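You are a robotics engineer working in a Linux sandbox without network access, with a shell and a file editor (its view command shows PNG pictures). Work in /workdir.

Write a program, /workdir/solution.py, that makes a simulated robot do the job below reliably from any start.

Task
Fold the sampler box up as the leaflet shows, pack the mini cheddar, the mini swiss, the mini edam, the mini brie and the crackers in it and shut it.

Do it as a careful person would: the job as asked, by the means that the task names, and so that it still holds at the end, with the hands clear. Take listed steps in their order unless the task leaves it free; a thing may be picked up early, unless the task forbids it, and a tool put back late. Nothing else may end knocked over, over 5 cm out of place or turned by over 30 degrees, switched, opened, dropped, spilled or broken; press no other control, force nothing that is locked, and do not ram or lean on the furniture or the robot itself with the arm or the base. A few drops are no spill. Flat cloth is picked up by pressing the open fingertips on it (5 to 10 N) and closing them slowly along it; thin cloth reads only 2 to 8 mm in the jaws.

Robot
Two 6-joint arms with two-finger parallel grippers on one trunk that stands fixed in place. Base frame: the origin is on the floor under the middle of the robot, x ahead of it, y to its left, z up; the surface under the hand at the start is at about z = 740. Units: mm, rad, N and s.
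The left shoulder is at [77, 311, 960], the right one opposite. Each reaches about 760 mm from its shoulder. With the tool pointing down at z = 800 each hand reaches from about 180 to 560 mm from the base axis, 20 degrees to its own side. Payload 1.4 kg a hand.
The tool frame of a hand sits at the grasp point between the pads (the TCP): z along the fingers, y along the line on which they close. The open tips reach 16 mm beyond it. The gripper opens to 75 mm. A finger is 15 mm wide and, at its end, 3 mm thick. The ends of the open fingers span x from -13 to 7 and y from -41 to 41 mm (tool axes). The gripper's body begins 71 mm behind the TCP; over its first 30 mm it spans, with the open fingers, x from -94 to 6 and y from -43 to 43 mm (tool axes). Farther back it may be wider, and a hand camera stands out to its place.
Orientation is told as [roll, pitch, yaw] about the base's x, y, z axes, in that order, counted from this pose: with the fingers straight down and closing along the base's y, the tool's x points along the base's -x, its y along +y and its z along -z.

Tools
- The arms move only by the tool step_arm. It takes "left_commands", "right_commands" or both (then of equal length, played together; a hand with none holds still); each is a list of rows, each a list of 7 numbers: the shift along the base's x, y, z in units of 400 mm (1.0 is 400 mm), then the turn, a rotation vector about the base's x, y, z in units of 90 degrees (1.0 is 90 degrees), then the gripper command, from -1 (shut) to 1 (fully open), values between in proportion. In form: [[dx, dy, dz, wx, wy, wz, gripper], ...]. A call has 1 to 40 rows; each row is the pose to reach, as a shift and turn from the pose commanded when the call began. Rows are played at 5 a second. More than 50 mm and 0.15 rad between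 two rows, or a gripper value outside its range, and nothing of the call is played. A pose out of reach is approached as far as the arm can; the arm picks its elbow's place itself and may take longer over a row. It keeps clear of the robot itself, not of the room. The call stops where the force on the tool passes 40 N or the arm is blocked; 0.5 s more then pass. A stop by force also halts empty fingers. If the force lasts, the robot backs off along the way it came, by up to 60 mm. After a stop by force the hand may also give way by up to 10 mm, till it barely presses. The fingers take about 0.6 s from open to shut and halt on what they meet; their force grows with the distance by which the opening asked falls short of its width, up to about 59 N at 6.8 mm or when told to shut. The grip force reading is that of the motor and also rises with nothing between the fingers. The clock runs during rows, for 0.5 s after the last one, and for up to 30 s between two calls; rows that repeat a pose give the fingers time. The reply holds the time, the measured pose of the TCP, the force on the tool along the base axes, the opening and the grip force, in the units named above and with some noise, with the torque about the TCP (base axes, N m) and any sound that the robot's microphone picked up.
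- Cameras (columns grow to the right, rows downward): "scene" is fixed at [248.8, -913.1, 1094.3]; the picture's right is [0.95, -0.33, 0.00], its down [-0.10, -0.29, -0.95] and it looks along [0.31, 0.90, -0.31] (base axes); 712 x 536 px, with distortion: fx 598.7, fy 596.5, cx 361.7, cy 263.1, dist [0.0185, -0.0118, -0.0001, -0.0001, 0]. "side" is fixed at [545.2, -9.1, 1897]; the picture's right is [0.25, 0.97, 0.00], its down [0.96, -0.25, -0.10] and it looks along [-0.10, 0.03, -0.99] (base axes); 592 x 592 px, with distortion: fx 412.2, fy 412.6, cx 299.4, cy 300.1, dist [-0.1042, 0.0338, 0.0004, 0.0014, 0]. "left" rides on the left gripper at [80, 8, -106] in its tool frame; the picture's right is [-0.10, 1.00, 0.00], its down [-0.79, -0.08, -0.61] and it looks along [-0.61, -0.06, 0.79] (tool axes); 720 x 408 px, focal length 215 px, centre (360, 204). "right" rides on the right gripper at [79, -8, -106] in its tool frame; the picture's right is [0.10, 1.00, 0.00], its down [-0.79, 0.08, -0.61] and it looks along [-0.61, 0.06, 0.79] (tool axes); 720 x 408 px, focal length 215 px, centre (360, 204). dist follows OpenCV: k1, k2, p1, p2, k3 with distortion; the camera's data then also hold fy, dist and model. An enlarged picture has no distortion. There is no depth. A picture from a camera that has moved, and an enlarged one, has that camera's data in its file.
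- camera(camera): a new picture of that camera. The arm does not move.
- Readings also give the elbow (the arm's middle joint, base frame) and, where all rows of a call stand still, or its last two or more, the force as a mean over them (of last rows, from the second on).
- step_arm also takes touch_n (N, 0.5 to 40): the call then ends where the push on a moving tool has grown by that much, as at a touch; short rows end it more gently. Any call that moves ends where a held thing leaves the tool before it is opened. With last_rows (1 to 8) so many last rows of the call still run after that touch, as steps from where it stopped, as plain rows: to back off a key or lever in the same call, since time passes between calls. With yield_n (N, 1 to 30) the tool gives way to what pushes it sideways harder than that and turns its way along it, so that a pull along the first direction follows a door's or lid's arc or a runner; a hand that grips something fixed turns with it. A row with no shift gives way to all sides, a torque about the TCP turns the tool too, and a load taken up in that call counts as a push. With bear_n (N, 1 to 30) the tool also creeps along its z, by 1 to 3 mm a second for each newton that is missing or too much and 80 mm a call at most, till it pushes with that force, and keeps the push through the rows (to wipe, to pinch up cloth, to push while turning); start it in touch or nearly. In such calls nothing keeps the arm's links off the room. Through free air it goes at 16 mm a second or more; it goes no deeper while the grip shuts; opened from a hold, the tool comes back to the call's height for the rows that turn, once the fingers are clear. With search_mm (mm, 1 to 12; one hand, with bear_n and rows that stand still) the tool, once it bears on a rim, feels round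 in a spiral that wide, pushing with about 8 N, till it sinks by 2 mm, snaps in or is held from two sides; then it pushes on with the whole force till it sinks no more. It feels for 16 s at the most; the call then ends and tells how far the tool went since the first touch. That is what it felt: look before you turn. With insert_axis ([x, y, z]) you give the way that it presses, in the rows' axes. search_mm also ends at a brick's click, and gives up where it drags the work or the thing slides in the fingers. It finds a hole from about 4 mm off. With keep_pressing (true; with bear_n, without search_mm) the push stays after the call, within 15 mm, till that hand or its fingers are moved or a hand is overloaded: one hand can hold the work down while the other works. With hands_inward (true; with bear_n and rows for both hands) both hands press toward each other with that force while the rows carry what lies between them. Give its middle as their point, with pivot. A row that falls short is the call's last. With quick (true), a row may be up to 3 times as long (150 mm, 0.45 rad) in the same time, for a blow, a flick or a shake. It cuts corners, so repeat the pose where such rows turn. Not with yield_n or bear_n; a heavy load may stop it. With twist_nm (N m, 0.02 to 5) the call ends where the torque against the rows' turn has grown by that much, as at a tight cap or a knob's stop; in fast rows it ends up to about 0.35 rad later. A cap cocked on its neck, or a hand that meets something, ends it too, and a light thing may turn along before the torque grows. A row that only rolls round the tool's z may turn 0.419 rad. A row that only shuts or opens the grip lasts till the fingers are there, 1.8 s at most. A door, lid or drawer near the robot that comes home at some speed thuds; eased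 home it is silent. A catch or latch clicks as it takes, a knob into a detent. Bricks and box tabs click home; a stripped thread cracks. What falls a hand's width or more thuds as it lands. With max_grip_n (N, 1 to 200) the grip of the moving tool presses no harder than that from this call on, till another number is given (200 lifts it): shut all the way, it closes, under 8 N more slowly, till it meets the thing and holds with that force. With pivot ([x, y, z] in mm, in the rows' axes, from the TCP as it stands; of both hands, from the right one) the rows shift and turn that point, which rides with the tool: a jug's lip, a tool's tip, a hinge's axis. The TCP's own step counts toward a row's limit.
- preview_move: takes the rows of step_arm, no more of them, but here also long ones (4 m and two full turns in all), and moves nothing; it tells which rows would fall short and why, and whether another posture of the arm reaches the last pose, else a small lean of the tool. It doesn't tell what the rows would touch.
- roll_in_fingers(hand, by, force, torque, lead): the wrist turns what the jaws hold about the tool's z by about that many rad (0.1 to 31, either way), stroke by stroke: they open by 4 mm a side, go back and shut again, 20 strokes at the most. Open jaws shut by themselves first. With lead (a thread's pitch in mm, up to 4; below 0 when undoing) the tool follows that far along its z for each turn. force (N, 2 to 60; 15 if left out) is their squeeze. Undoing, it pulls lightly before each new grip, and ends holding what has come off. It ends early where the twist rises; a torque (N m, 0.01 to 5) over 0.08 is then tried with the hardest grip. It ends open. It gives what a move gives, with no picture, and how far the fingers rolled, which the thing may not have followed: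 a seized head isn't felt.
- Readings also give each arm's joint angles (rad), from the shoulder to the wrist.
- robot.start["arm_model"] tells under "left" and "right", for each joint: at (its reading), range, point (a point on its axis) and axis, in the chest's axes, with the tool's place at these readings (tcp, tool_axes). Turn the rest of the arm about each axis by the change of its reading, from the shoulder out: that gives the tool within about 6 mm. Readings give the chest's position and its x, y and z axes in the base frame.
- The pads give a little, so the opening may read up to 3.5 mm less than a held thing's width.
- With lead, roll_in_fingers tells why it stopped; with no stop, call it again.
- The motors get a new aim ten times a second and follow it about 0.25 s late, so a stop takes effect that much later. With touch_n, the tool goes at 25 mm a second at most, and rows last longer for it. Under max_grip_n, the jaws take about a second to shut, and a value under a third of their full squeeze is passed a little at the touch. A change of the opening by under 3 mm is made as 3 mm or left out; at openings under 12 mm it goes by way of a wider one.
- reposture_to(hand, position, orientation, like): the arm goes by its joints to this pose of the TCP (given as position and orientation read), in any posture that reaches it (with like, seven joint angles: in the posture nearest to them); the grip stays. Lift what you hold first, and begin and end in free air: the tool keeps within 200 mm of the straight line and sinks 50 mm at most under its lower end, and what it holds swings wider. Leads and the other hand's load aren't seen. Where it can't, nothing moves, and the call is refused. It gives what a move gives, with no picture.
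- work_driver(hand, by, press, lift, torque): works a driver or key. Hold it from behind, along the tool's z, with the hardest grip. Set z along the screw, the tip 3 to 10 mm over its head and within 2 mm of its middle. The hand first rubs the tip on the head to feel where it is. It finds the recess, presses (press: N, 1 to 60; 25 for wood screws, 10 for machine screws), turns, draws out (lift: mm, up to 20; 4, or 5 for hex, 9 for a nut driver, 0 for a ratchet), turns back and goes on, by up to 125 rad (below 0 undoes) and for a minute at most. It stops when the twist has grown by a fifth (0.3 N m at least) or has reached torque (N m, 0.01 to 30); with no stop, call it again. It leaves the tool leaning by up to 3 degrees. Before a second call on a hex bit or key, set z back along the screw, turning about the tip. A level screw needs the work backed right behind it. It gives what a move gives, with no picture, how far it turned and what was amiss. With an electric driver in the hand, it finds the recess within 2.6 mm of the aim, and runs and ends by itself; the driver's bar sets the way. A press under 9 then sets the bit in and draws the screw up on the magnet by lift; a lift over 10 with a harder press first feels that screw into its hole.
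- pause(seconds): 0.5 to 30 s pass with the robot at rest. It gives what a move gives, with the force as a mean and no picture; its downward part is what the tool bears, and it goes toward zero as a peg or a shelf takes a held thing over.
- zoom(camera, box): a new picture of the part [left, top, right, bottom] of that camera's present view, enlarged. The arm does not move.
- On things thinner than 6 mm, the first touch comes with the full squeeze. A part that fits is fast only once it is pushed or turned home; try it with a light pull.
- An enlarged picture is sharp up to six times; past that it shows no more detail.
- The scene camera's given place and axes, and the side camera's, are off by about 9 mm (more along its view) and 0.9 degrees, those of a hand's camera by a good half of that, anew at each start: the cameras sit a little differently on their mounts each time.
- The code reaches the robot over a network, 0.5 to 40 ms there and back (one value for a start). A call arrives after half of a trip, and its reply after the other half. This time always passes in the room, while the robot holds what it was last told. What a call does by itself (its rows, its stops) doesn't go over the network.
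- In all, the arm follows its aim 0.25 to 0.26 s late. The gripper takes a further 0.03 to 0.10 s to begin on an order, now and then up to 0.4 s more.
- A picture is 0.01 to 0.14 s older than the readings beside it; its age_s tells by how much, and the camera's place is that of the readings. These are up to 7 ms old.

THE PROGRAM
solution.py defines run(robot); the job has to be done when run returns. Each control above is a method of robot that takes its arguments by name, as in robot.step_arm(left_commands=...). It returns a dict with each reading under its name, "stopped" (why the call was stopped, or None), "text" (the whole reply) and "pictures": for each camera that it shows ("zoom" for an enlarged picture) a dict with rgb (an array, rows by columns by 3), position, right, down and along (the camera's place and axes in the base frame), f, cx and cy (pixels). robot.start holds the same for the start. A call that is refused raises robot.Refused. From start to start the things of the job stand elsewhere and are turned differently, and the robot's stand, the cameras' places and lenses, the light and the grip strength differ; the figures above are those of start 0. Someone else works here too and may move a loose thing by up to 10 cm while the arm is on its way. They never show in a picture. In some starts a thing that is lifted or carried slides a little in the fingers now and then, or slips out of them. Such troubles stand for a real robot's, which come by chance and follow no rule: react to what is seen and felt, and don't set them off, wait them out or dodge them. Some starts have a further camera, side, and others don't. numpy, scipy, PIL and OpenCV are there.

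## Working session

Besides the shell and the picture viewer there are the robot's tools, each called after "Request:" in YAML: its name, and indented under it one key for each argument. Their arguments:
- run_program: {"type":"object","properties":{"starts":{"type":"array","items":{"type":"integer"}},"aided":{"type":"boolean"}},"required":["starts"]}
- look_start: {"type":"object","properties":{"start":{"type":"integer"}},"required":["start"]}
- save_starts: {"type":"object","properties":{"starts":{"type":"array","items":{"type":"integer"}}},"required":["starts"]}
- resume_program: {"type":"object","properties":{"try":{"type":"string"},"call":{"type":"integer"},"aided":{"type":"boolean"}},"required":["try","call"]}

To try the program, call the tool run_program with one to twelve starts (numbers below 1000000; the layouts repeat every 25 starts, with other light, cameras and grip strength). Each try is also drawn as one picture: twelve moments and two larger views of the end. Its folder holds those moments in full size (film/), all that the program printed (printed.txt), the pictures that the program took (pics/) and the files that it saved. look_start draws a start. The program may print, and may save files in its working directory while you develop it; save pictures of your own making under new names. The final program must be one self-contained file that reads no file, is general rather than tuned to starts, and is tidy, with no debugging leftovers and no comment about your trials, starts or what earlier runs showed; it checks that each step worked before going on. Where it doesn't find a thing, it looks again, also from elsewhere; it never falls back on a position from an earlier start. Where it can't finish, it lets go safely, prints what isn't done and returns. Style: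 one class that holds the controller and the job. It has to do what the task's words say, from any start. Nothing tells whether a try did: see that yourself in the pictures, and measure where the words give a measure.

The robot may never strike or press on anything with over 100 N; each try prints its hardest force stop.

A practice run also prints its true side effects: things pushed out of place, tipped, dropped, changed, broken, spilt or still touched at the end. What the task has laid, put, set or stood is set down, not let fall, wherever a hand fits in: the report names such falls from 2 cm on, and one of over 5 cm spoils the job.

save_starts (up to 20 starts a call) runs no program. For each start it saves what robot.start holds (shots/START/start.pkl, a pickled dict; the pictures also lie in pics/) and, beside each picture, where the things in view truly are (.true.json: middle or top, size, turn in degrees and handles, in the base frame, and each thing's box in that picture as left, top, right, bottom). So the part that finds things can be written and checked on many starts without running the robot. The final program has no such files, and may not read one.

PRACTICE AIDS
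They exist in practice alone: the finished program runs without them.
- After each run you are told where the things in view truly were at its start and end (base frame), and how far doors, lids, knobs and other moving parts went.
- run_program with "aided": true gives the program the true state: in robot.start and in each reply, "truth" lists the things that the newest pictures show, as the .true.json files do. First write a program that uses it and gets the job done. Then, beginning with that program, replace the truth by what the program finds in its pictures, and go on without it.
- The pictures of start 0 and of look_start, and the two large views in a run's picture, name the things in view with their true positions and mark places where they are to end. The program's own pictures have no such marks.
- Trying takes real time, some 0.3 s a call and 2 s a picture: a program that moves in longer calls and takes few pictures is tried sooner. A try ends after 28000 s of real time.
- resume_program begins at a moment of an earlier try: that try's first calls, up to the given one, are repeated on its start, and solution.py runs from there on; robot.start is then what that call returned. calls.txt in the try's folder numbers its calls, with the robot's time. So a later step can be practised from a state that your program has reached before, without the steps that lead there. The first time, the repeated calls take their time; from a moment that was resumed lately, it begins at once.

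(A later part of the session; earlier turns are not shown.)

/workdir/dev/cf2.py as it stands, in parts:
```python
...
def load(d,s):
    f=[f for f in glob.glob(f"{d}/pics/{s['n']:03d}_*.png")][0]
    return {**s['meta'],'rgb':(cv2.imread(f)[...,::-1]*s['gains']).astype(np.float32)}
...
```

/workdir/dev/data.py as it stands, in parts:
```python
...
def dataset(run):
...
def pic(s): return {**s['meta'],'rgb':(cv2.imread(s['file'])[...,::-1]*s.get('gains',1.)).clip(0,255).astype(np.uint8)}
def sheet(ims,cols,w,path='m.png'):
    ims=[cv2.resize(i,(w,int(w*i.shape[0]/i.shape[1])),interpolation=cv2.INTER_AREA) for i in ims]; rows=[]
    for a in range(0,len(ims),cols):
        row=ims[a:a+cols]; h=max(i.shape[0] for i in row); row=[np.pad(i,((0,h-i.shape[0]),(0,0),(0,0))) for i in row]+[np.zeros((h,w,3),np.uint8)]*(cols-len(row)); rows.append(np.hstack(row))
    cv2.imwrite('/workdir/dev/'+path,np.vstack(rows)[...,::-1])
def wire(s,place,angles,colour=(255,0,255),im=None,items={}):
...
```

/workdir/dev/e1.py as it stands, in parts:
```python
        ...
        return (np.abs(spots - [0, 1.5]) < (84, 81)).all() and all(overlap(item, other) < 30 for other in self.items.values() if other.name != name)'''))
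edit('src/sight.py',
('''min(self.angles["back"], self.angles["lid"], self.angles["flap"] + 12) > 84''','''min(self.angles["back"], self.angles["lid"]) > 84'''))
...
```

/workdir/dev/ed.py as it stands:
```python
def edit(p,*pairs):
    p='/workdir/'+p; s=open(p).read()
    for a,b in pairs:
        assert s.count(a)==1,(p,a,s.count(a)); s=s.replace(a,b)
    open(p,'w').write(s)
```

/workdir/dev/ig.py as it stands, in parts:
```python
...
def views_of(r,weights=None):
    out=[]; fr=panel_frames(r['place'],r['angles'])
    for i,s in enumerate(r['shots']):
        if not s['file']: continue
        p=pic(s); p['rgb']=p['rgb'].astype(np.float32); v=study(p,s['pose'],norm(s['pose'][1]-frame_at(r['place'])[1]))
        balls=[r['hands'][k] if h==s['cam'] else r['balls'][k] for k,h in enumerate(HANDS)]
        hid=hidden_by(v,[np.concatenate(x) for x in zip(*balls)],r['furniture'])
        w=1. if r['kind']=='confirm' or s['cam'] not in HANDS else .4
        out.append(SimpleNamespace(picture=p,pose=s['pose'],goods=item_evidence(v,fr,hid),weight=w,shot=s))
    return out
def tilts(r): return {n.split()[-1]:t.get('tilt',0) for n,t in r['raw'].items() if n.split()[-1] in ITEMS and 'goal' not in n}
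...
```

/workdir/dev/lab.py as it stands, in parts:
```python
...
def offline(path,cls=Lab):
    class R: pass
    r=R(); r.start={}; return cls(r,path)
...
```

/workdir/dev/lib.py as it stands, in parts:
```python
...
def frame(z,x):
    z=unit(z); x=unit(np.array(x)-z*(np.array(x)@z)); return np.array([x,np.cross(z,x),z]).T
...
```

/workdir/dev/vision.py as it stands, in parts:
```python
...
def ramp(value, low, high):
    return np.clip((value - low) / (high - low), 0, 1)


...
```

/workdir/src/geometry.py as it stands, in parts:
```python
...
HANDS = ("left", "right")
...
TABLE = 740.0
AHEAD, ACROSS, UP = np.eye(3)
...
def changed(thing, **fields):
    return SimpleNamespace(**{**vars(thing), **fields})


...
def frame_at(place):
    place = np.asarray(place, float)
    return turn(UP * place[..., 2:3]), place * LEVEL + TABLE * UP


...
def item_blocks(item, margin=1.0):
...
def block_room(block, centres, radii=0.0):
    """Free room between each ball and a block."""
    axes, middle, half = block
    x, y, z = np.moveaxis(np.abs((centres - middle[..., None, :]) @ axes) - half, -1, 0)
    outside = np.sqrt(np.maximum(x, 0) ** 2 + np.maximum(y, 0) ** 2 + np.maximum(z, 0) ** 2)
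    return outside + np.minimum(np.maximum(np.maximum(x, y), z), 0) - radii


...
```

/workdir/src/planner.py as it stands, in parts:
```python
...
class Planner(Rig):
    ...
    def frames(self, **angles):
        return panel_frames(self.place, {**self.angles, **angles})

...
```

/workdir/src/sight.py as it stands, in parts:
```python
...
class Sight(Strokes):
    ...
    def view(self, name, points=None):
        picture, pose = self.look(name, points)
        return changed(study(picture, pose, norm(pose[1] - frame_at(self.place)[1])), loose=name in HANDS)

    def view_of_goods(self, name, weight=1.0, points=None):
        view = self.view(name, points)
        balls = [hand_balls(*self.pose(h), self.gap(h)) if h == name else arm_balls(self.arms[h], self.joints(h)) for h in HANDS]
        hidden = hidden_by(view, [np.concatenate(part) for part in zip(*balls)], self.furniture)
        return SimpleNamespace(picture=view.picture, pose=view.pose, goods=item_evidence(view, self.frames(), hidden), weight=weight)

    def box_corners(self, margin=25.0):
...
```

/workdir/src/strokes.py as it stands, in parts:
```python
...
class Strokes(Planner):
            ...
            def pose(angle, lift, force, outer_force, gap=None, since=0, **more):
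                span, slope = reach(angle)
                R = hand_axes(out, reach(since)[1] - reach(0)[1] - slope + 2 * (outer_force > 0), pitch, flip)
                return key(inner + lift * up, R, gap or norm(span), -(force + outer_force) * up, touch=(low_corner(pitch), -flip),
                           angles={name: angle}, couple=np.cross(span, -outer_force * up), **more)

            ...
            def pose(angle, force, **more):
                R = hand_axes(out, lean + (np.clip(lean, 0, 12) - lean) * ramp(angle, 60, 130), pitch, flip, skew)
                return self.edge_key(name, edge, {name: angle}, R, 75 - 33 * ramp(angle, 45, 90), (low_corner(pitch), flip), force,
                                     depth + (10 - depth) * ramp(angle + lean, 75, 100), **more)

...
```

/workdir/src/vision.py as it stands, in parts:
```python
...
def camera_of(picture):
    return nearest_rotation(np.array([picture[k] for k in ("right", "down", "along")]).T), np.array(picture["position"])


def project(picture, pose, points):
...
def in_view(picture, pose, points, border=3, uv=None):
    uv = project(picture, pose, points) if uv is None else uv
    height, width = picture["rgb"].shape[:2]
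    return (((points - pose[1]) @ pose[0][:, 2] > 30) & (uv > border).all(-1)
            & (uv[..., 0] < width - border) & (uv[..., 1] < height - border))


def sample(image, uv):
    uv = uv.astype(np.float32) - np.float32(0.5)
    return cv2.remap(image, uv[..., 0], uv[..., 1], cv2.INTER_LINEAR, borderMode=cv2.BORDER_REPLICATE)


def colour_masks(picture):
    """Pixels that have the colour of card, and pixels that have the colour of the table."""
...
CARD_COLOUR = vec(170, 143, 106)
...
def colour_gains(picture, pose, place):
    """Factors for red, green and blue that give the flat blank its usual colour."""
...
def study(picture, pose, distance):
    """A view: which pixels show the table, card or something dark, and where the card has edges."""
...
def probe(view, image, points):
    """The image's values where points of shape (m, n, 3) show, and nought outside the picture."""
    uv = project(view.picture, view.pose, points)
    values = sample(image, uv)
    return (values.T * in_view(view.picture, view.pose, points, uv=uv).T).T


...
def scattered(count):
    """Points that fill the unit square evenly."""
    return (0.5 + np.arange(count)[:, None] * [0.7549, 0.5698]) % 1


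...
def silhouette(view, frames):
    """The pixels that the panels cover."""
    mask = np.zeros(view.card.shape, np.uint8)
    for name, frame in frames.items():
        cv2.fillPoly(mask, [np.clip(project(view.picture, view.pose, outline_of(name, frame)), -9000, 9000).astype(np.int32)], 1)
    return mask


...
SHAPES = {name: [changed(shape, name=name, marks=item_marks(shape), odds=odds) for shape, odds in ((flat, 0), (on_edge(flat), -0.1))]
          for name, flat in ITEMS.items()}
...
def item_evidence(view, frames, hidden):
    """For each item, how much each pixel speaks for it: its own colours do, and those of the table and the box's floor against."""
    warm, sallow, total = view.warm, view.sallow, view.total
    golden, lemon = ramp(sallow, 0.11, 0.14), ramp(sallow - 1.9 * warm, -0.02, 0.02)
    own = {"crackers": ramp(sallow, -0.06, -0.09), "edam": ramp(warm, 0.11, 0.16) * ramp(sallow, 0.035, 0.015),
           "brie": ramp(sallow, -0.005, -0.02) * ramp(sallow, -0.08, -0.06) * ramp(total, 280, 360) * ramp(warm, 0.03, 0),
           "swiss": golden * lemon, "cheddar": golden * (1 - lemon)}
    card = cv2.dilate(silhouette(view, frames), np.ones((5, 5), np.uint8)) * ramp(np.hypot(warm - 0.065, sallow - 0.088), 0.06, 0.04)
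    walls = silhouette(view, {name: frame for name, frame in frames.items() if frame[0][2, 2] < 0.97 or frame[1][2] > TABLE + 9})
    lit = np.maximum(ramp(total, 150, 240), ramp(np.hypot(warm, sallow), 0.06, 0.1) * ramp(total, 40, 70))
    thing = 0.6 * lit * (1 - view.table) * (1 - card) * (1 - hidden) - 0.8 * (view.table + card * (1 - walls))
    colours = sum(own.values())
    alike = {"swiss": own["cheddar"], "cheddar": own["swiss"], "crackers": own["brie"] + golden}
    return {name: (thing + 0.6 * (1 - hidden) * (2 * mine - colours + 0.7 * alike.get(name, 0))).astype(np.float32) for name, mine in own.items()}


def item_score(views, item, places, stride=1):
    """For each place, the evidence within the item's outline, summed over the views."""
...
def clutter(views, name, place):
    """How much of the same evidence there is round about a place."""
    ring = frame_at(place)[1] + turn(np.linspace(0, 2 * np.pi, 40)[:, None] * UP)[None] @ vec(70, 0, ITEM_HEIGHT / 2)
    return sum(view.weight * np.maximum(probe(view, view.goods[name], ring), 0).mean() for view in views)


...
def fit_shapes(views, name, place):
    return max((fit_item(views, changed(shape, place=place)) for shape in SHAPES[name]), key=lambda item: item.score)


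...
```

```bash
cd /workdir/dev; cat > iv.py <<'E'
"""python iv.py RUN_startS:n:item ... -> crops of picture and evidence round the true place (goods record next after call n)"""
from ig import *
ims=[]
for a in sys.argv[1:]:
    run,n,name=a.split(':'); r=next(r for r in dataset(run) if r['shots'] and r['kind']=='goods' and r['shots'][0]['n']>=int(n))
    r=dict(r,shots=r['shots'][:6]); V=views_of(r); T=r['truth'][2].get(name); 
    if T is None: T=fat(r['items'])[name].place
    best=fit_shapes(V,name,T); print(a,r['shots'][0]['n'],fp(T),tilts(r).get(name),fp(best.place),best.height,'%.2f'%best.score,'clutter %.2f'%clutter(V,name,best.place),[round(float(item_score([v],best,best.place[None])[0]),2) for v in V],[v.shot['gains'] for v in V[::2]])
    for v in V:
        c=frame_at(T)[1]+UP*11
        if not in_view(v.picture,v.pose,c[None])[0] or v.shot['cam'] not in HANDS and not v.shot['zoom'] and r['packed']: continue
        u=project(v.picture,v.pose,c); k=v.picture['f']*100/((c-v.pose[1])@v.pose[0][:,2])
        im=pic(v.shot)['rgb']; e=np.clip(128+105*v.goods[name],0,255).astype(np.uint8)[...,None].repeat(3,2)
        ims+=[cv2.getRectSubPix(i,(int(2*k),int(2*k)),tuple(map(float,u))) for i in (im,e)]
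sheet(ims,8,190)
E
python iv.py 104_start257:2075:swiss 104_start254:2305:swiss 104_start250:2500:swiss 104_start251:2130:swiss; sed -n 125,166p ../src/vision.py; sed -n 80,91p ../src/vision.py
```

```text
104_start257:2075:swiss 2108 (441,70,358) 0 (433,74,8) 44.63360340869584 -0.75 clutter 0.79 [0.13, 0.13, 0.02, 0.41, 0.1, 0.13] [array([1.1, 1. , 1.1]), array([1., 1., 1.]), array([1.2, 1.2, 1.3])]
104_start254:2305:swiss 2336 (438,64,360) 0 (418,44,265) 22.0 -0.41 clutter 0.67 [0.16, 0.14, 0.25, 0.38, 0.06, -0.06] [array([1. , 1. , 0.9]), array([0.9, 0.9, 0.9]), array([1., 1., 1.])]
104_start250:2500:swiss 2531 (440,66,1) 0 (424,68,174) 44.63360340869584 -0.16 clutter 0.77 [0.48, 0.51, 0.11, 0.22, 0.08, 0.08] [array([0.9, 0.9, 0.9]), array([0.9, 1. , 1. ]), array([1. , 1. , 1.1])]
104_start251:2130:swiss 2136 (438,-28,1) 0 (436,-34,346) 44.63360340869584 -0.30 clutter 0.33 [-0.01, 0.1, -0.18, 0.23, 0.37, -0.07] [array([0.8, 0.9, 0.9]), array([1., 1., 1.]), array([0.8, 0.9, 0.9])]
    return SimpleNamespace(R=R, t=t, information=information, count=good.sum()) if np.median(abs(r)) < 0.5 else None


def peaks(score, value, offsets):
    """For each row, the offset with the best score, refined on value, and that score."""
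    rows, j = np.arange(len(score)), np.clip(score.argmax(1), 1, len(offsets) - 2)
    before, here, after = value[rows, j - 1], value[rows, j], value[rows, j + 1]
    shift = 0.5 * (before - after) / np.minimum(before - 2 * here + after, -1e-6)
    return offsets[j] + (offsets[1] - offsets[0]) * np.clip(shift, -1, 1), score[rows, j]


def linearise(function, steps):
    value = function(np.zeros(len(steps)))
    return value, np.array([(function(e * h) - value) / h for e, h in zip(np.eye(len(steps)), steps)]).T


def study(picture, pose, distance):
    """A view: which pixels show the table, card or something dark, and where the card has edges."""
    red, green, blue = np.moveaxis(cv2.GaussianBlur(picture["rgb"].astype(np.float32), (0, 0), 0.8), 2, 0)
    total = red + green + blue + 10
    warm, sallow = (red - green) / total, (green - blue) / total
    table = ramp(warm, -0.035, -0.065) * ramp(sallow, 0.01, 0.03)
    card = ramp(warm, 0.012, 0.03) * ramp(warm, 0.17, 0.13) * ramp(sallow, 0.02, 0.04) * ramp(sallow, 0.19, 0.15)
    view = SimpleNamespace(picture=picture, pose=pose, total=total, warm=warm, sallow=sallow, table=table, card=card,
                           pale=ramp(np.hypot(warm, sallow), 0.06, 0.04) * ramp(total, 170, 230), edges={})
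    slopes = np.array([[cv2.Sobel(layer, cv2.CV_32F, 1 - axis, axis) / 8 for axis in (0, 1)] for layer in (np.log(total), 4 * warm)])
    scale = float(np.clip(picture["f"] / distance, 0.4, 2.0))
    gx, gy = slopes.transpose(1, 0, 2, 3) / np.sqrt((slopes ** 2).sum((0, 1)) + (0.035 / max(scale, 1)) ** 2)
    near_card = cv2.dilate(card, np.ones((7, 7), np.uint8))
    tensor = np.dstack([(gx * gx).sum(0), (gx * gy).sum(0), (gy * gy).sum(0)]).astype(np.float32) * near_card[..., None]
    known = np.minimum(card + table, 1)
    for blur in (3.0, 0.8):
        view.edges[blur] = cv2.GaussianBlur(np.dstack([tensor * max(1, blur / 1.5), known]), (0, 0), blur * scale)
    return view


def probe(view, image, points):
    """The image's values where points of shape (m, n, 3) show, and nought outside the picture."""
    uv = project(view.picture, view.pose, points)
    values = sample(image, uv)
    return (values.T * in_view(view.picture, view.pose, points, uv=uv).T).T

    return np.array(best[1]), best[0]


def colour_gains(picture, pose, place):
    """Factors for red, green and blue that give the flat blank its usual colour."""
    axes, origin = frame_at(place)
    points = origin + CARD * UP + (scattered(400) * [160, 420] - [80, 90]) @ axes.T[:2]
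    uv = project(picture, pose, points[None])
    shown = (sample(colour_masks(picture)[0], uv) > 0.5) & in_view(picture, pose, points[None])
    return CARD_COLOUR / np.median(sample(picture["rgb"], uv)[shown], 0) if shown.sum() > 30 else 1.0
```

View /workdir/dev/m.png

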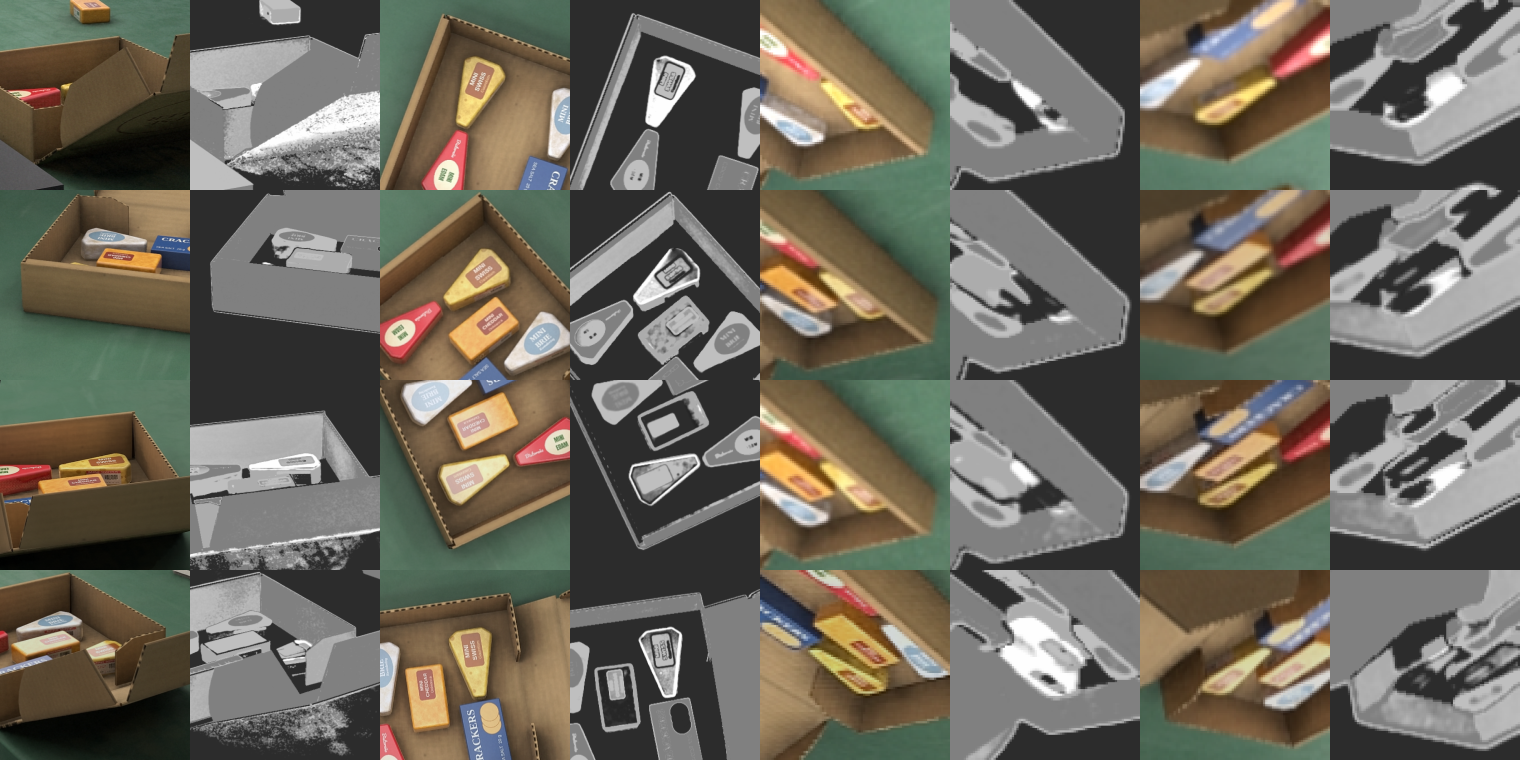

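```bash
cd /workdir/dev; cat > t_h.py <<'E'
from ig import *
S={}
for d in sorted(glob.glob('/workdir/runs/104_*')):
    run=d.split('/')[-1]; row={}
    G=[r for r in dataset(run) if r['kind']=='goods' and len(r['packed'])>=3 and r['truth']]
    for r in G[:3]:
        s=[s for s in r['shots'][:4] if s['cam']=='side' and s['zoom'] and s['file']]
        if not s: continue
        s=s[0]; p=pic(s); p['rgb']=(cv2.imread(s['file'])[...,::-1]*s['gains']).astype(np.float32); v=study(p,s['pose'],1000); im=np.dstack([v.total,v.warm*1000,v.sallow*1000])
        T=r['truth'][2]; its={n:changed(SHAPES[n][0],place=T[n]) for n in T if n in r['packed']}
        for n,it in its.items():
            pts,nor=it.marks; top=pts[nor[:,2]>.9]*[.8,.8,1]; A,o=frame_at(it.place)
            row.setdefault(n,[]).append(probe(v,im,(o+top@A.T)[None])[0])
        A,o=frame_at(r['place']); f=o+np.c_[(scattered(600)-.5)*150,np.full(600,3)]@A.T
        f=f[np.min([block_room(b,f[:,None]) [:,0] for it in its.values() for b in item_blocks(it,1)],0)>12]
        row.setdefault('floor',[]).append(probe(v,im,f[None])[0])
    print(run[-3:],np.round(s['gains'],2) if row else '')
    for n in ('floor','swiss','cheddar'):
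        if n in row: print('    ',n.ljust(8),*[np.percentile(np.vstack(row[n])[:,k],[10,30,50,70,90]).round().astype(int) for k in range(3)])
E
python t_h.py
```

```text
Traceback (most recent call last):
  File "/workdir/dev/t_h.py", line 13, in <module>
    row.setdefault(n,[]).append(probe(v,im,(o+top@A.T)[None])[0])
                                ~~~~~^^^^^^^^^^^^^^^^^^^^^^^^
  File "/workdir/src/vision.py", line 164, in probe
    values = sample(image, uv)
  File "/workdir/src/vision.py", line 30, in sample
    return cv2.remap(image, uv[..., 0], uv[..., 1], cv2.INTER_LINEAR, borderMode=cv2.BORDER_REPLICATE)
           ~~~~~~~~~^^^^^^^^^^^^^^^^^^^^^^^^^^^^^^^^^^^^^^^^^^^^^^^^^^^^^^^^^^^^^^^^^^^^^^^^^^^^^^^^^^
cv2.error: OpenCV(4.12.0) /io/opencv/modules/imgproc/src/imgwarp.cpp:1703: error: (-215:Assertion failed) !_map1.empty() in function 'remap'
```

```bash
cd /workdir/dev; sed -n 385,402p ../src/vision.py; sed -i 's/top=pts\[nor\[:,2\]>.9\]\*/top=pts[pts[:,2]>21.9]*/' t_h.py; python t_h.py
```

```text
# ------------------------------------------------------------------ finding the goods


def item_marks(shape, spacing=4.0):
    """Points that fill a shape's faces, and for each the normal times the share of a flat item's top that it stands for."""
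    hull, marks = ConvexHull(shape.corners), []
    for (a, b, c), normal in zip(shape.corners[hull.simplices], hull.equations[:, :3]):
        spots = scattered(norm(np.cross(b - a, c - a)) // spacing ** 2 * (normal[2] > -0.9))
        marks += [[*(a + u * (b - a) + v * (c - a)), *normal] for u, v in spots if u + v < 1]
    marks = np.array(marks, np.float32)
    return marks[:, :3], marks[:, 3:] * np.float32(spacing ** 2 * ITEM_HEIGHT / hull.volume)


# An item is one of its shapes with a place; its odds count toward its score.
SHAPES = {name: [changed(shape, name=name, marks=item_marks(shape), odds=odds) for shape, odds in ((flat, 0), (on_edge(flat), -0.1))]
          for name, flat in ITEMS.items()}


250 [0.9 1.  1. ]
     floor    [329 385 411 422 434] [66 67 68 69 76] [85 87 88 89 92]
     swiss    [563 582 634 650 662] [ 8 17 22 48 58] [16 24 57 67 72]
251 [1. 1. 1.]
     floor    [339 387 413 425 438] [67 68 69 71 75] [85 86 88 90 92]
     swiss    [412 450 524 565 583] [ 32  40  53  98 122] [ 46  63 118 129 134]
252 [0.9 1.  1. ]
     floor    [338 380 398 414 425] [64 65 66 68 70] [87 89 91 93 96]
     swiss    [370 427 488 517 543] [ 15  33  47  92 129] [ 47  77 123 137 145]
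254 [0.9 0.9 0.9]
     floor    [352 394 415 428 437] [66 67 68 70 76] [87 88 89 90 91]
     swiss    [437 480 561 581 606] [ 38  48  53  87 109] [ 47  65 120 136 141]
255 [1.1 1.  1. ]
     floor    [327 379 404 418 431] [65 67 69 71 75] [83 85 86 88 90]
     swiss    [359 412 513 544 571] [ 58  63  67 124 168] [ 54  89 151 172 178]
256 [1. 1. 1.]
     floor    [321 374 397 412 424] [64 66 67 70 74] [86 88 90 91 93]
     swiss    [359 402 502 536 555] [ 52  57  62 113 144] [ 58  75 135 154 157]
257 [1. 1. 1.]
     floor    [329 391 419 436 456] [63 66 68 71 75] [83 86 87 88 90]
     swiss    [411 471 547 572 606] [ 45  54  58 101 130] [ 46  65 129 147 151]
258 [1.  1.  0.9]
     floor    [332 382 403 419 431] [66 67 68 69 74] [86 88 89 90 93]
     swiss    [356 407 489 517 540] [ 52  59  63 118 159] [ 62  90 153 165 171]
259 [0.9 0.9 0.9]
     floor    [342 383 406 419 432] [65 66 67 68 74] [86 88 89 90 92]
     swiss    [377 433 511 531 559] [ 41  52  57 104 143] [ 55  77 132 155 163]
260 [1. 1. 1.]
     floor    [296 359 384 401 412] [67 69 71 72 74] [82 85 86 87 89]
     swiss    [375 436 507 544 574] [ 52  56  62  97 137] [ 41  68 134 144 149]
```

```bash
cd /workdir/dev; cp -r ../src ../src_104; python - <<'E'
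from ed import edit
edit('src/vision.py',('''    golden, lemon = ramp(sallow, 0.11, 0.14), ramp(sallow - 1.9 * warm, -0.02, 0.02)
''','''    walls = silhouette(view, {name: frame for name, frame in frames.items() if frame[0][2, 2] < 0.97 or frame[1][2] > TABLE + 9})
    plain = silhouette(view, frames) * ramp(np.hypot(warm - 0.065, sallow - 0.088), 0.05, 0.03) * ramp(total, 520, 480)
    shaded = walls * ramp(total, 360, 300) * ramp(sallow, 0.04, 0.06)
    card = np.maximum(plain, shaded)
    golden, lemon = ramp(sallow, 0.11, 0.14) * ramp(total, 60, 110) * (1 - shaded), ramp(sallow - 1.9 * warm, -0.02, 0.02)
'''),('''    card = cv2.dilate(silhouette(view, frames), np.ones((5, 5), np.uint8)) * ramp(np.hypot(warm - 0.065, sallow - 0.088), 0.06, 0.04)
    walls = silhouette(view, {name: frame for name, frame in frames.items() if frame[0][2, 2] < 0.97 or frame[1][2] > TABLE + 9})
''',''),('plain = silhouette(view, frames) *','plain = cv2.dilate(silhouette(view, frames), np.ones((5, 5), np.uint8)) *'))
E
python iv.py 104_start257:2075:swiss 104_start254:2305:swiss 104_start250:2500:swiss 104_start250:2500:cheddar 104_start251:2130:swiss 104_start251:0:edam 104_start255:0:edam | cut -c1-150
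```

```text
104_start257:2075:swiss 2108 (441,70,358) 0 (441,71,358) 22.0 1.36 clutter 0.31 [0.03, 0.05, 0.59, 0.94, 0.16, 0.2] [array([1.1, 1. , 1.1]), array([1.
104_start254:2305:swiss 2336 (438,64,360) 0 (423,44,278) 22.0 0.76 clutter 0.56 [0.16, 0.15, 0.75, 0.53, 0.14, 0.15] [array([1. , 1. , 0.9]), array([0
104_start250:2500:swiss 2531 (440,66,1) 0 (439,66,3) 22.0 1.53 clutter 0.42 [0.47, 0.51, 0.42, 0.71, 0.12, 0.12] [array([0.9, 0.9, 0.9]), array([0.9, 
104_start250:2500:cheddar 2531 (408,19,1) 0 (408,26,197) 22.0 0.61 clutter 0.96 [0.34, 0.39, 0.68, 0.6, 0.36, 0.16] [array([0.9, 0.9, 0.9]), array([0.
104_start251:2130:swiss 2136 (438,-28,1) 0 (437,-30,5) 22.0 0.63 clutter 0.51 [-0.03, 0.05, 0.37, 0.81, 0.39, 0.05] [array([0.8, 0.9, 0.9]), array([1.
104_start251:0:edam 71 (549,454,241) 0 (549,451,245) 22.0 1.64 clutter 0.19 [0.29, 1.04, 0.45, 0.24] [array([0.8, 0.9, 0.9]), array([0.8, 0.9, 0.9])]
104_start255:0:edam 69 (411,476,3) 0 (414,483,142) 22.0 1.35 clutter 0.01 [0.17, 0.71, 0.2, 0.28] [1.0, array([1., 1., 1.])]
```

View /workdir/dev/m.png

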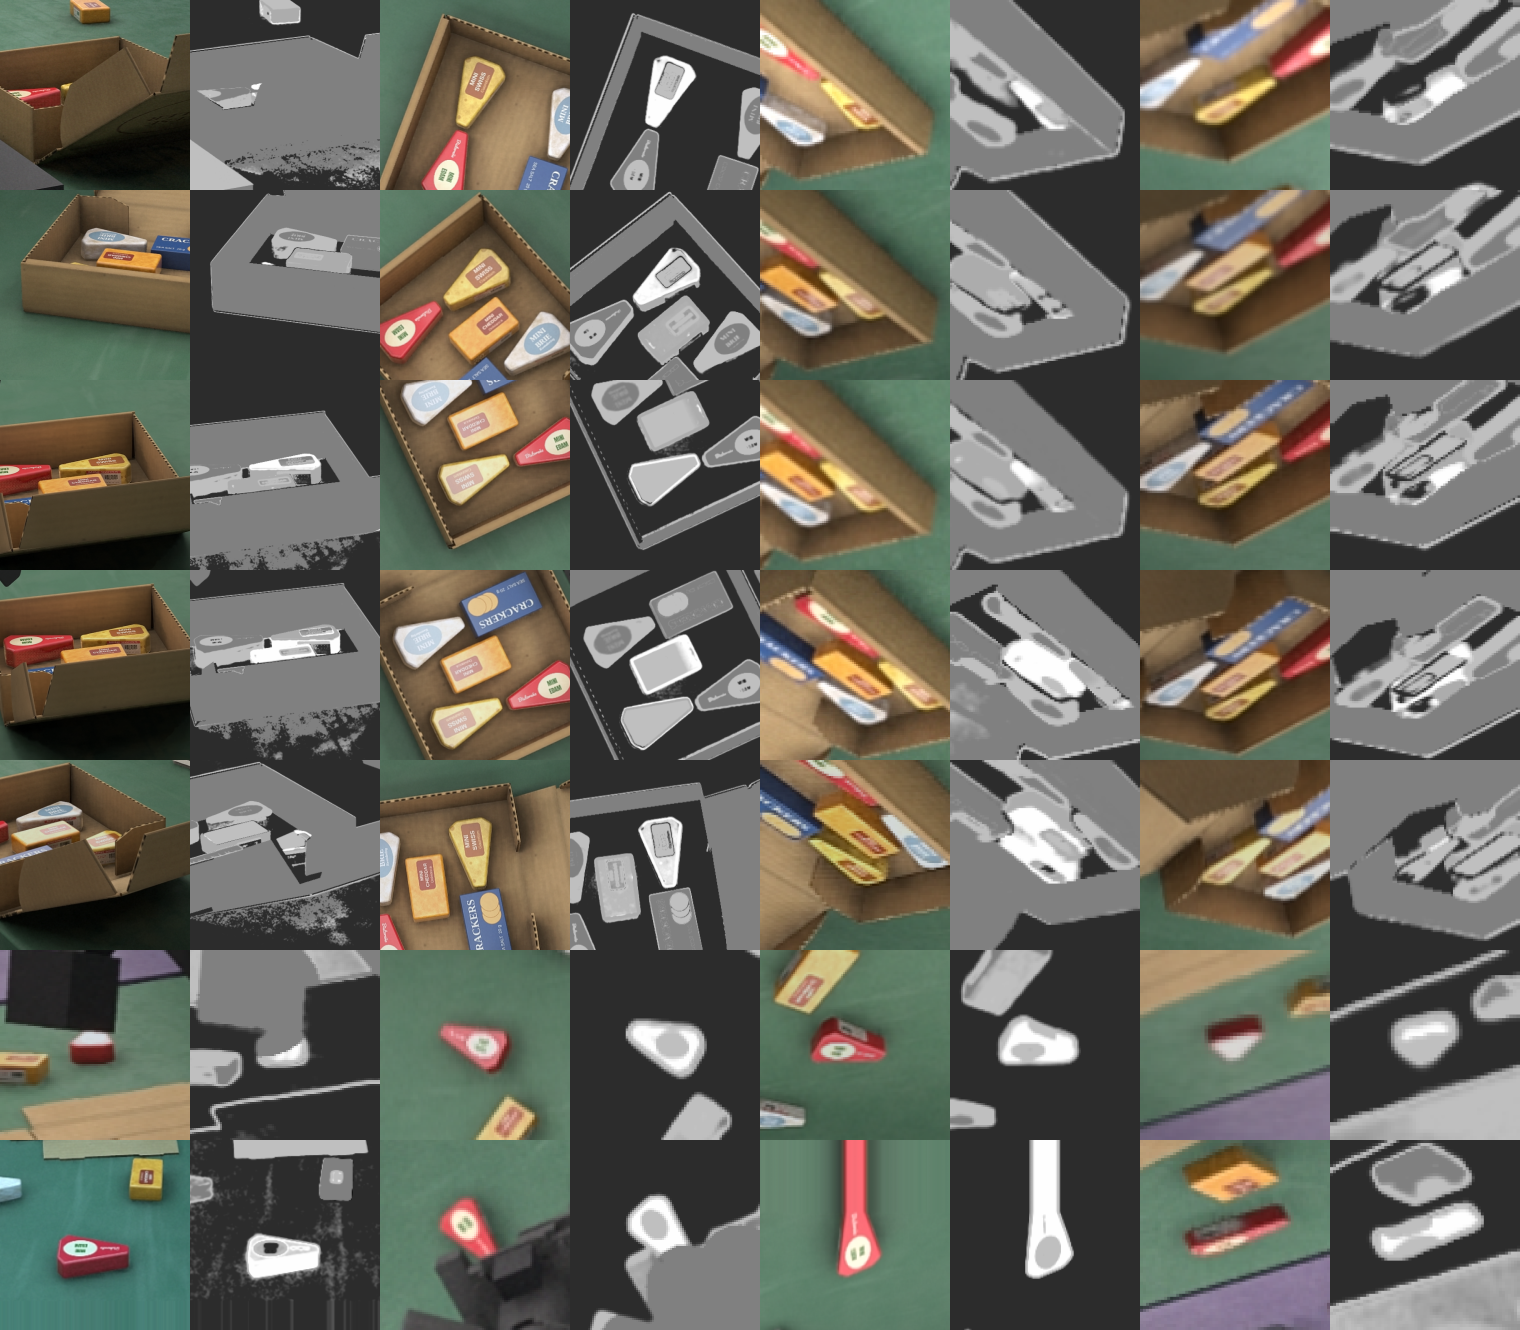

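```bash
cd /workdir/dev; sed -n 30,82p ../src/vision.py; sed -n 166,192p ../src/vision.py; sed -n 238,248p ../src/geometry.py
```

```text
    return cv2.remap(image, uv[..., 0], uv[..., 1], cv2.INTER_LINEAR, borderMode=cv2.BORDER_REPLICATE)


def colour_masks(picture):
    """Pixels that have the colour of card, and pixels that have the colour of the table."""
    smooth = cv2.GaussianBlur(picture["rgb"].astype(np.float32), (0, 0), 1.0)
    red, green, blue = np.moveaxis(smooth, 2, 0)
    total = red + green + blue + 10
    card = ((red - green) / total > 0.03) & ((green - blue) / total > 0.015) & (total > 110) & (blue / total > 0.17)
    return card.astype(np.float32), ((green - red) / total > 0.05).astype(np.float32) * (green > blue)


def flat_outline(step=5.0):
    points, directions = [], []
    for panel in PANELS.values():
        for a, b in zip(panel.outline, np.roll(panel.outline, -1, 0)):
            along, count = unit(b - a), int(np.linalg.norm(b - a) // step)
            for i in range(count):
                p = a + (b - a) * (i + 0.5) / count
                outside = (float(p[0] + 6 * along[1]), float(p[1] - 6 * along[0]))
                if all(cv2.pointPolygonTest(q.outline, outside, False) < 0 for q in PANELS.values()):
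                    points.append([*p, CARD])
                    directions.append([*along, 0])
    return np.array(points), np.array(directions)


FLAT_POINTS, FLAT_DIRECTIONS = flat_outline()
CARD_COLOUR = vec(170, 143, 106)


def locate_blank(views, near=None, cell=5.0):
    """Coarse place (x, y, yaw) of the flat blank from (picture, pose) pairs, with the share that matches."""
    xs, ys = np.arange(-150, 1100, cell), np.arange(-800, 800, cell)
    ground = np.stack(np.broadcast_arrays(xs[:, None], ys[None], TABLE + CARD), -1)
    votes = np.zeros(ground.shape[:2], np.float32)
    for picture, pose in views:
        card, table = colour_masks(picture)
        votes += sample(card - table, project(picture, pose, ground)) * in_view(picture, pose, ground)
    votes = np.clip(votes, -1, 1)
    half, best = int(430 / cell), (-np.inf, None)
    padded = cv2.copyMakeBorder(votes, half, half, half, half, cv2.BORDER_CONSTANT, value=0)
    for yaw in rad(np.arange(0, 360, 2.0)) if near is None else near[2] + rad(np.arange(-12, 13, 2.0)):
        shape = np.zeros((2 * half + 1,) * 2, np.uint8)
        for panel in PANELS.values():
            corners = (panel.outline @ turn(UP * yaw)[:2, :2].T / cell + half)[:, ::-1]
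            cv2.fillPoly(shape, [np.round(corners * 16).astype(np.int32)], 1, shift=4)
        kernel = 2.0 * shape - cv2.dilate(shape, np.ones((13, 13), np.uint8))
        score = cv2.matchTemplate(padded, kernel.astype(np.float32), cv2.TM_CCORR) / np.abs(kernel).sum()
        i, j = np.unravel_index(score.argmax(), score.shape)
        best = max(best, (score[i, j], (xs[i], ys[j], yaw)), key=lambda b: b[0])
    return np.array(best[1]), best[0]




def locate_furniture(views, place, cell=4.0):
    """The table's lowest and highest corner, and the place (x, y, yaw) of the middle of the leaflet's foot."""
    xs, ys = np.arange(60, 1100, cell), np.arange(-900, 900, cell)
    ground = np.stack(np.broadcast_arrays(xs[:, None], ys[None], TABLE), -1)
    green, pale = (np.max([probe(view, getattr(view, n), ground) for view in views], 0) for n in ("table", "pale"))
    half, best = int(260 / cell), (-np.inf, None)
    votes = cv2.copyMakeBorder(np.where(green > 0.5, 1, -pale).astype(np.float32), half, half, half, half, cv2.BORDER_CONSTANT, value=0)
    offsets = np.stack(np.meshgrid(*[np.arange(-half, half + 1) * cell] * 2, indexing="ij"), -1)
    for yaw in rad(np.arange(-45, 46, 1.5)):
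        behind, along = np.moveaxis(offsets @ turn(UP * yaw)[:2, :2], -1, 0)
        inside = (behind > 0) & (abs(along) < LEAFLET.width / 2)
        kernel = np.where(inside, -1.0 * (behind < 40), (abs(behind) < 30) & (abs(along) < LEAFLET.width / 2 + 40))
        score = cv2.matchTemplate(votes, kernel.astype(np.float32), cv2.TM_CCORR) / np.abs(kernel).sum() - (xs < place[0])[:, None]
        i, j = np.unravel_index(score.argmax(), score.shape)
        best = max(best, (score[i, j], np.array([xs[i], ys[j], yaw])), key=lambda b: b[0])
    steep = [view for view in views if view.pose[1][2] - TABLE > 2 * (place[0] - 150 - view.pose[1][0])] or views
    top = np.max([probe(view, view.table * (view.total > 0.6 * np.median(view.total[view.table > 0.5])), ground) for view in steep], 0)
    rows, columns = (np.flatnonzero(counts > 0.25 * counts.max()) for counts in (top.sum(1), green.sum(0)))
    return np.array([[xs[rows[0]] - cell / 2, ys[columns[0]]], [xs[rows[-1]], ys[columns[-1]]]]), best[1] if best[0] > 0.5 else None


# ------------------------------------------------------------------ following the box
# A state is (x, y, yaw, crease angles) in mm and degrees. The wall's top is too narrow to be seen by itself,
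# so the inner wall's entry stands for the sum of the two.

            for a, b in zip(cuts, cuts[1:])]


def leaflet_block(place):
    axes, foot = frame_at(place)
    axes = axes @ turn(-ACROSS * rad(LEAFLET.slope))
    return axes, foot + axes @ [LEAFLET.length / 2, 0, -28], vec(LEAFLET.length / 2, LEAFLET.width / 2, 28) + 4


def block_room(block, centres, radii=0.0):
    """Free room between each ball and a block."""
```

```bash
cd /workdir/dev; cat > t_h.py <<'E'
from data import *
rows=[]
for d in sorted(glob.glob('/workdir/shots/*'))+sorted(glob.glob('/workdir/runs/104_*')):
    if 'shots' in d:
        st=pickle.load(open(d+'/start.pkl','rb')); P=st['pictures']; tj=json.load(open(sorted(glob.glob(d+'/pics/*side*.true.json'))[0]))
        tj=tj if isinstance(tj,list) else tj.get('things',tj); b=next(t for t in tj if t['name']=='sampler box'); place=np.r_[b['centre'][:2],rad(b['yaw'])]
    else:
        f=sorted(glob.glob(d+'/state*.pkl'),key=os.path.getmtime)[0]; o=offline(f); P=o.cameras; place=o.place
    A,o=frame_at(place); pts=o+CARD*UP+(scattered(400)*[160,420]-[80,90])@A.T[:2]
    for n,p in P.items():
        pose=camera_of(p); c=sample(p['rgb'].astype(np.float32),project(p,pose,pts[None]))[0][in_view(p,pose,pts[None])[0]]
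        t=c.sum(1)+10; k=(t>150)&((c[:,1]-c[:,2])/t>.015)
        if k.sum()>60:
            m=np.median(c[k],0); t=m.sum()+10; rows.append((d.split('/')[-1],n,(m[0]-m[1])/t,(m[1]-m[2])/t,t,k.mean()))
for cam in ('scene','side','left','right'):
    R=[r for r in rows if r[1]==cam]; print(cam,len(R),*[np.round(np.percentile([r[k] for r in R],[0,5,50,95,100])*s).astype(int) for k,s in ((2,1000),(3,1000),(4,1),(5,100))], [r[0] for r in R if r[2]<.04])
E
python t_h.py
```

```text
scene 55 [-24  38  59  77  90] [ 52  64  85  97 108] [325 368 439 509 602] [ 31  76 100 100 100] ['104', '107', '12', '20', '104_start255']
side 55 [41 45 60 76 89] [ 63  66  85 102 108] [338 345 424 488 588] [ 52  58  98 100 100] []
left 55 [ 30  39  62  80 106] [ 69  70  87 101 106] [326 361 440 497 553] [ 87  93 100 100 100] ['109', '115', '119', '23']
right 55 [ 36  40  60  87 107] [ 62  67  84 102 113] [328 352 427 512 617] [ 75  79  96 100 100] ['112', '20', '23', '104_start258']
```

```bash
cd /workdir/dev; python - <<'E'
from ed import edit
edit('src/vision.py',('''    uv = project(picture, pose, points[None])
    shown = (sample(colour_masks(picture)[0], uv) > 0.5) & in_view(picture, pose, points[None])
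    return CARD_COLOUR / np.median(sample(picture["rgb"], uv)[shown], 0) if shown.sum() > 30 else 1.0
''','''    colours = sample(picture["rgb"], project(picture, pose, points[None]))[in_view(picture, pose, points[None])]
    red, green, blue = colours.T
    shown = (green > 50) & (green > 1.08 * blue) & (red > 0.85 * green)
    return CARD_COLOUR / np.median(colours[shown], 0) if shown.sum() > 30 else 1.0
'''),
('''    return {name: (thing + 0.6 * (1 - hidden) * (2 * mine - colours + 0.7 * alike.get(name, 0))).astype(np.float32) for name, mine in own.items()}
''','''    return {name: (thing + 0.6 * (1 - hidden) * (2 * mine - colours + 0.7 * alike.get(name, 0))).astype(np.float32) for name, mine in own.items()}
'''),
('''    """How much of the same evidence there is round about a place."""''','''    """How much of the same evidence there is round about a place, apart from what lies in the box."""'''),
('''np.maximum(probe(view, view.goods[name], ring), 0).mean() for view in views)''','''(np.maximum(probe(view, view.goods[name], ring), 0) * (1 - probe(view, view.box, ring))).mean() for view in views)'''))
edit('src/sight.py',('''        return SimpleNamespace(picture=view.picture, pose=view.pose, goods=item_evidence(view, self.frames(), hidden), weight=weight)''',
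'''        return SimpleNamespace(picture=view.picture, pose=view.pose, goods=item_evidence(view, self.frames(), hidden),
                               box=silhouette(view, self.frames()), weight=weight)'''))
edit('dev/ig.py',('goods=item_evidence(v,fr,hid),','goods=item_evidence(v,fr,hid),box=silhouette(v,fr),'))
E
sed -n '/^def silhouette/,/^$/p' ../src/vision.py
cat > t_h.py <<'E'
from data import *
o=offline('/workdir/runs/104_start255/state64.pkl'); p=o.cameras['scene']; p={**p,'rgb':p['rgb'].astype(np.float32)}; g=colour_gains(p,camera_of(p),o.place); print(g,o.gains)
ims=[p['rgb'].astype(np.uint8),(p['rgb']*g).clip(0,255).astype(np.uint8)]
r=next(r for r in dataset('104_start254') if r['kind']=='goods' and r['shots'][0]['n']>2300)
it=changed(SHAPES['swiss'][0],place=r['items']['swiss'][0]); print(r['items']['swiss'])
ims+=[wire(s,r['place'],r['angles'],items={'a':it}) for s in r['shots'][:4] if not s['zoom']]
sheet(ims,4,420)
E
python t_h.py; (python ig.py 104_start250 104_start251 104_start252 104_start254 104_start255 > /tmp/a.txt &  python ig.py 104_start256 104_start257 104_start258 104_start259 104_start260 > /tmp/b.txt; wait; cat /tmp/a.txt /tmp/b.txt | cut -c1-170)
```

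```text
def silhouette(view, frames):
    """The pixels that the panels cover."""
    mask = np.zeros(view.card.shape, np.uint8)
    for name, frame in frames.items():
        cv2.fillPoly(mask, [np.clip(project(view.picture, view.pose, outline_of(name, frame)), -9000, 9000).astype(np.int32)], 1)
    return mask

[1.3 1.  0.9] {'scene': 1.0, 'right': array([1., 1., 1.]), 'left': array([1., 1., 1.]), 'side': array([1.1, 1. , 1. ])}
(array([842. ,  72. ,  -2.9]), 0, np.float64(1.517177863208893))
== 104_start250
241 confirm cheddar moved REALLY -0.79 -0.58 [33.5 77.4  0.2] [16.5 57.4 12.2] tilt 0
293 cheddar [ 1.5  2.4 -4.8] s0.7 tilt 0 
939 cheddar [ 2.5  2.4 -4.8] s0.7 tilt 0 
2011 cheddar [ 0.5  2.4 -6.8] s0.8 tilt 0 
2085 edam [-6.6 -1.9 -0.8] s2.5 tilt 0  | cheddar [ 2.5  3.4 -4.8] s0.8 tilt 0 
2136 cheddar [ 3.5  2.4 -2.8] s0.8 tilt 0 
2189 swiss [   2.4    3.6 -146.8] s1.2 tilt 55 P | cheddar [ 2.5  3.4 -4.8] s0.6 tilt 0 
2195 confirm swiss moved REALLY 0.38 0.46 [   5.4    5.6 -147.8] [  14.4   -7.4 -141.8] tilt 55
2212 confirm swiss ok REALLY 0.47 0.45 [-5.6  1.6  0.2] [-10.6   0.6   4.2] tilt 55
2255 cheddar [ 3.5  2.4 -2.8] s0.2 tilt 0 
2288 cheddar [ 3.5  2.4 -2.8] s0.3 tilt 0 
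2337 cheddar [ 3.5  2.4 -2.8] s0.6 tilt 0 
2386 cheddar [ 2.5  3.4 -4.8] s0.6 tilt 0 
2486 cheddar [ 2.5  3.4 -4.8] s0.6 tilt 0 
== 104_start251
71 edam [   0.7   -8.  -163.6] s1.2 tilt 0 
2089 swiss [-6.9 -1.9  3.2] s1.2 tilt 0 P
== 104_start252
259 cheddar [-1.9 -0.7  0.2] s0.8 tilt 0 
2403 cheddar [-1.9 -0.7  0.2] s0.8 tilt 0 
2444 cheddar [-1.9 -0.7  0.2] s0.8 tilt 0 
2463 cheddar [-1.9 -0.7  0.2] s0.8 tilt 0 
2490 cheddar [-1.9 -0.7  0.2] s0.8 tilt 0 
2517 cheddar [-1.9 -0.7  0.2] s0.8 tilt 0 
2536 cheddar [-1.9 -0.7  0.2] s0.8 tilt 0 
2559 cheddar [-1.9 -0.7  0.2] s0.8 tilt 0 
2608 cheddar [-1.9 -0.7  0.2] s0.8 tilt 0 
2614 confirm brie moved REALLY -0.58 -0.31 [ 47.1 -34.8   5.2] [ 27.1 -14.8 -10.8] tilt 0
2625 cheddar [-1.9 -0.7  0.2] s0.8 tilt 0 
2652 cheddar [-1.9 -0.7  0.2] s0.8 tilt 0 
2679 cheddar [-0.9 -0.7 -1.8] s0.7 tilt 0 
2704 cheddar [-0.9 -1.7 -3.8] s0.6 tilt 0 
2723 cheddar [-1.9 -0.7  0.2] s0.6 tilt 0 
2746 cheddar [-1.9 -0.7  0.2] s0.7 tilt 0 
2769 cheddar [-1.9 -0.7  0.2] s0.8 tilt 0 
2792 cheddar [-1.9 -0.7  0.2] s0.8 tilt 0 
2831 cheddar [-1.9 -0.7  0.2] s0.8 tilt 0 
2858 cheddar [-1.9 -0.7  0.2] s0.8 tilt 0 
2881 cheddar [-1.9 -0.7  0.2] s0.8 tilt 0 
== 104_start254
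69 crackers LOST | swiss LOST
854 crackers [-0.3 -5.4 -0.7] s0.3 tilt 0  | swiss [0.  2.7 1.3] s0.6 tilt 0 
963 crackers [-0.3 -5.4 -0.7] s0.4 tilt 0  | swiss [0.  1.7 3.3] s0.6 tilt 0 
1043 crackers [-0.3 -5.4 -0.7] s0.4 tilt 0  | swiss [0.  2.7 1.3] s0.6 tilt 0 
2015 swiss [-1.   4.7 -0.7] s0.3 tilt 0 
2064 swiss [-1.   4.7 -0.7] s0.3 tilt 0 
2109 swiss [-1.   4.7 -0.7] s0.3 tilt 0 
2152 swiss [4.5 1.4 3.3] s0.5 tilt 0 
2158 confirm swiss moved not really 0.19 0.19 [4.5 1.4 3.3] [ 0.5 -2.6  1.3] tilt 0
== 104_start255
69 edam [ -0.9  15.8 -39.3] s1.6 tilt 0 
785 crackers [0.9 1.9 3.7] s0.6 tilt 0  | edam [ -0.9  13.8 -33.3] s1.0 tilt 0  | swiss [ 1.9 -0.6  2.7] s0.7 tilt 0 
828 edam [  0.1   6.8 -17.3] s1.3 tilt 0  | cheddar [ 1.7 -0.4 -0.3] s-0.1 tilt 0 
2688 cheddar [ 1.7 -0.4 -0.3] s-0.1 tilt 0 
2738 cheddar [ 1.7 -0.4 -0.3] s-0.1 tilt 0 
2792 cheddar [ 1.7 -0.4 -0.3] s-0.0 tilt 0 
2838 cheddar [ 1.7 -0.4 -0.3] s0.0 tilt 0 
2889 cheddar [ 1.7 -0.4 -0.3] s-0.0 tilt 0 
2904 confirm brie moved REALLY -0.79 -0.74 [-64.5  31.5   0.7] [-44.5  50.5   2.7] tilt 0
2915 brie LOST | cheddar [ 1.7 -0.4 -0.3] s-0.0 tilt 0 
2966 cheddar [-2.3 -2.4 -0.3] s0.0 tilt 0 
3013 cheddar [-2.3 -2.4 -0.3] s-0.0 tilt 0 
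== 104_start256
766 brie [ 4.  -1.  -0.4] s0.8 tilt 0 
2056 brie [ 4.  -1.  -0.4] s0.7 tilt 0 
2103 brie [ 4.  -1.  -0.4] s0.7 tilt 0 
2130 brie [ 4.  -1.  -0.4] s0.7 tilt 0 
2177 brie [ 4.  -1.  -0.4] s0.8 tilt 0 
2218 brie [ 4.  -1.  -0.4] s0.7 tilt 0 
== 104_start257
== 104_start258
1981 confirm cheddar moved REALLY -1.11 -1.00 [-72.1  -3.9  -4.3] [-85.1  16.1  -4.3] tilt 0
== 104_start259
== 104_start260
537 confirm swiss moved REALLY 0.06 0.53 [-38.2  43.8   5.3] [-24.2  23.8   7.3] tilt 0
```

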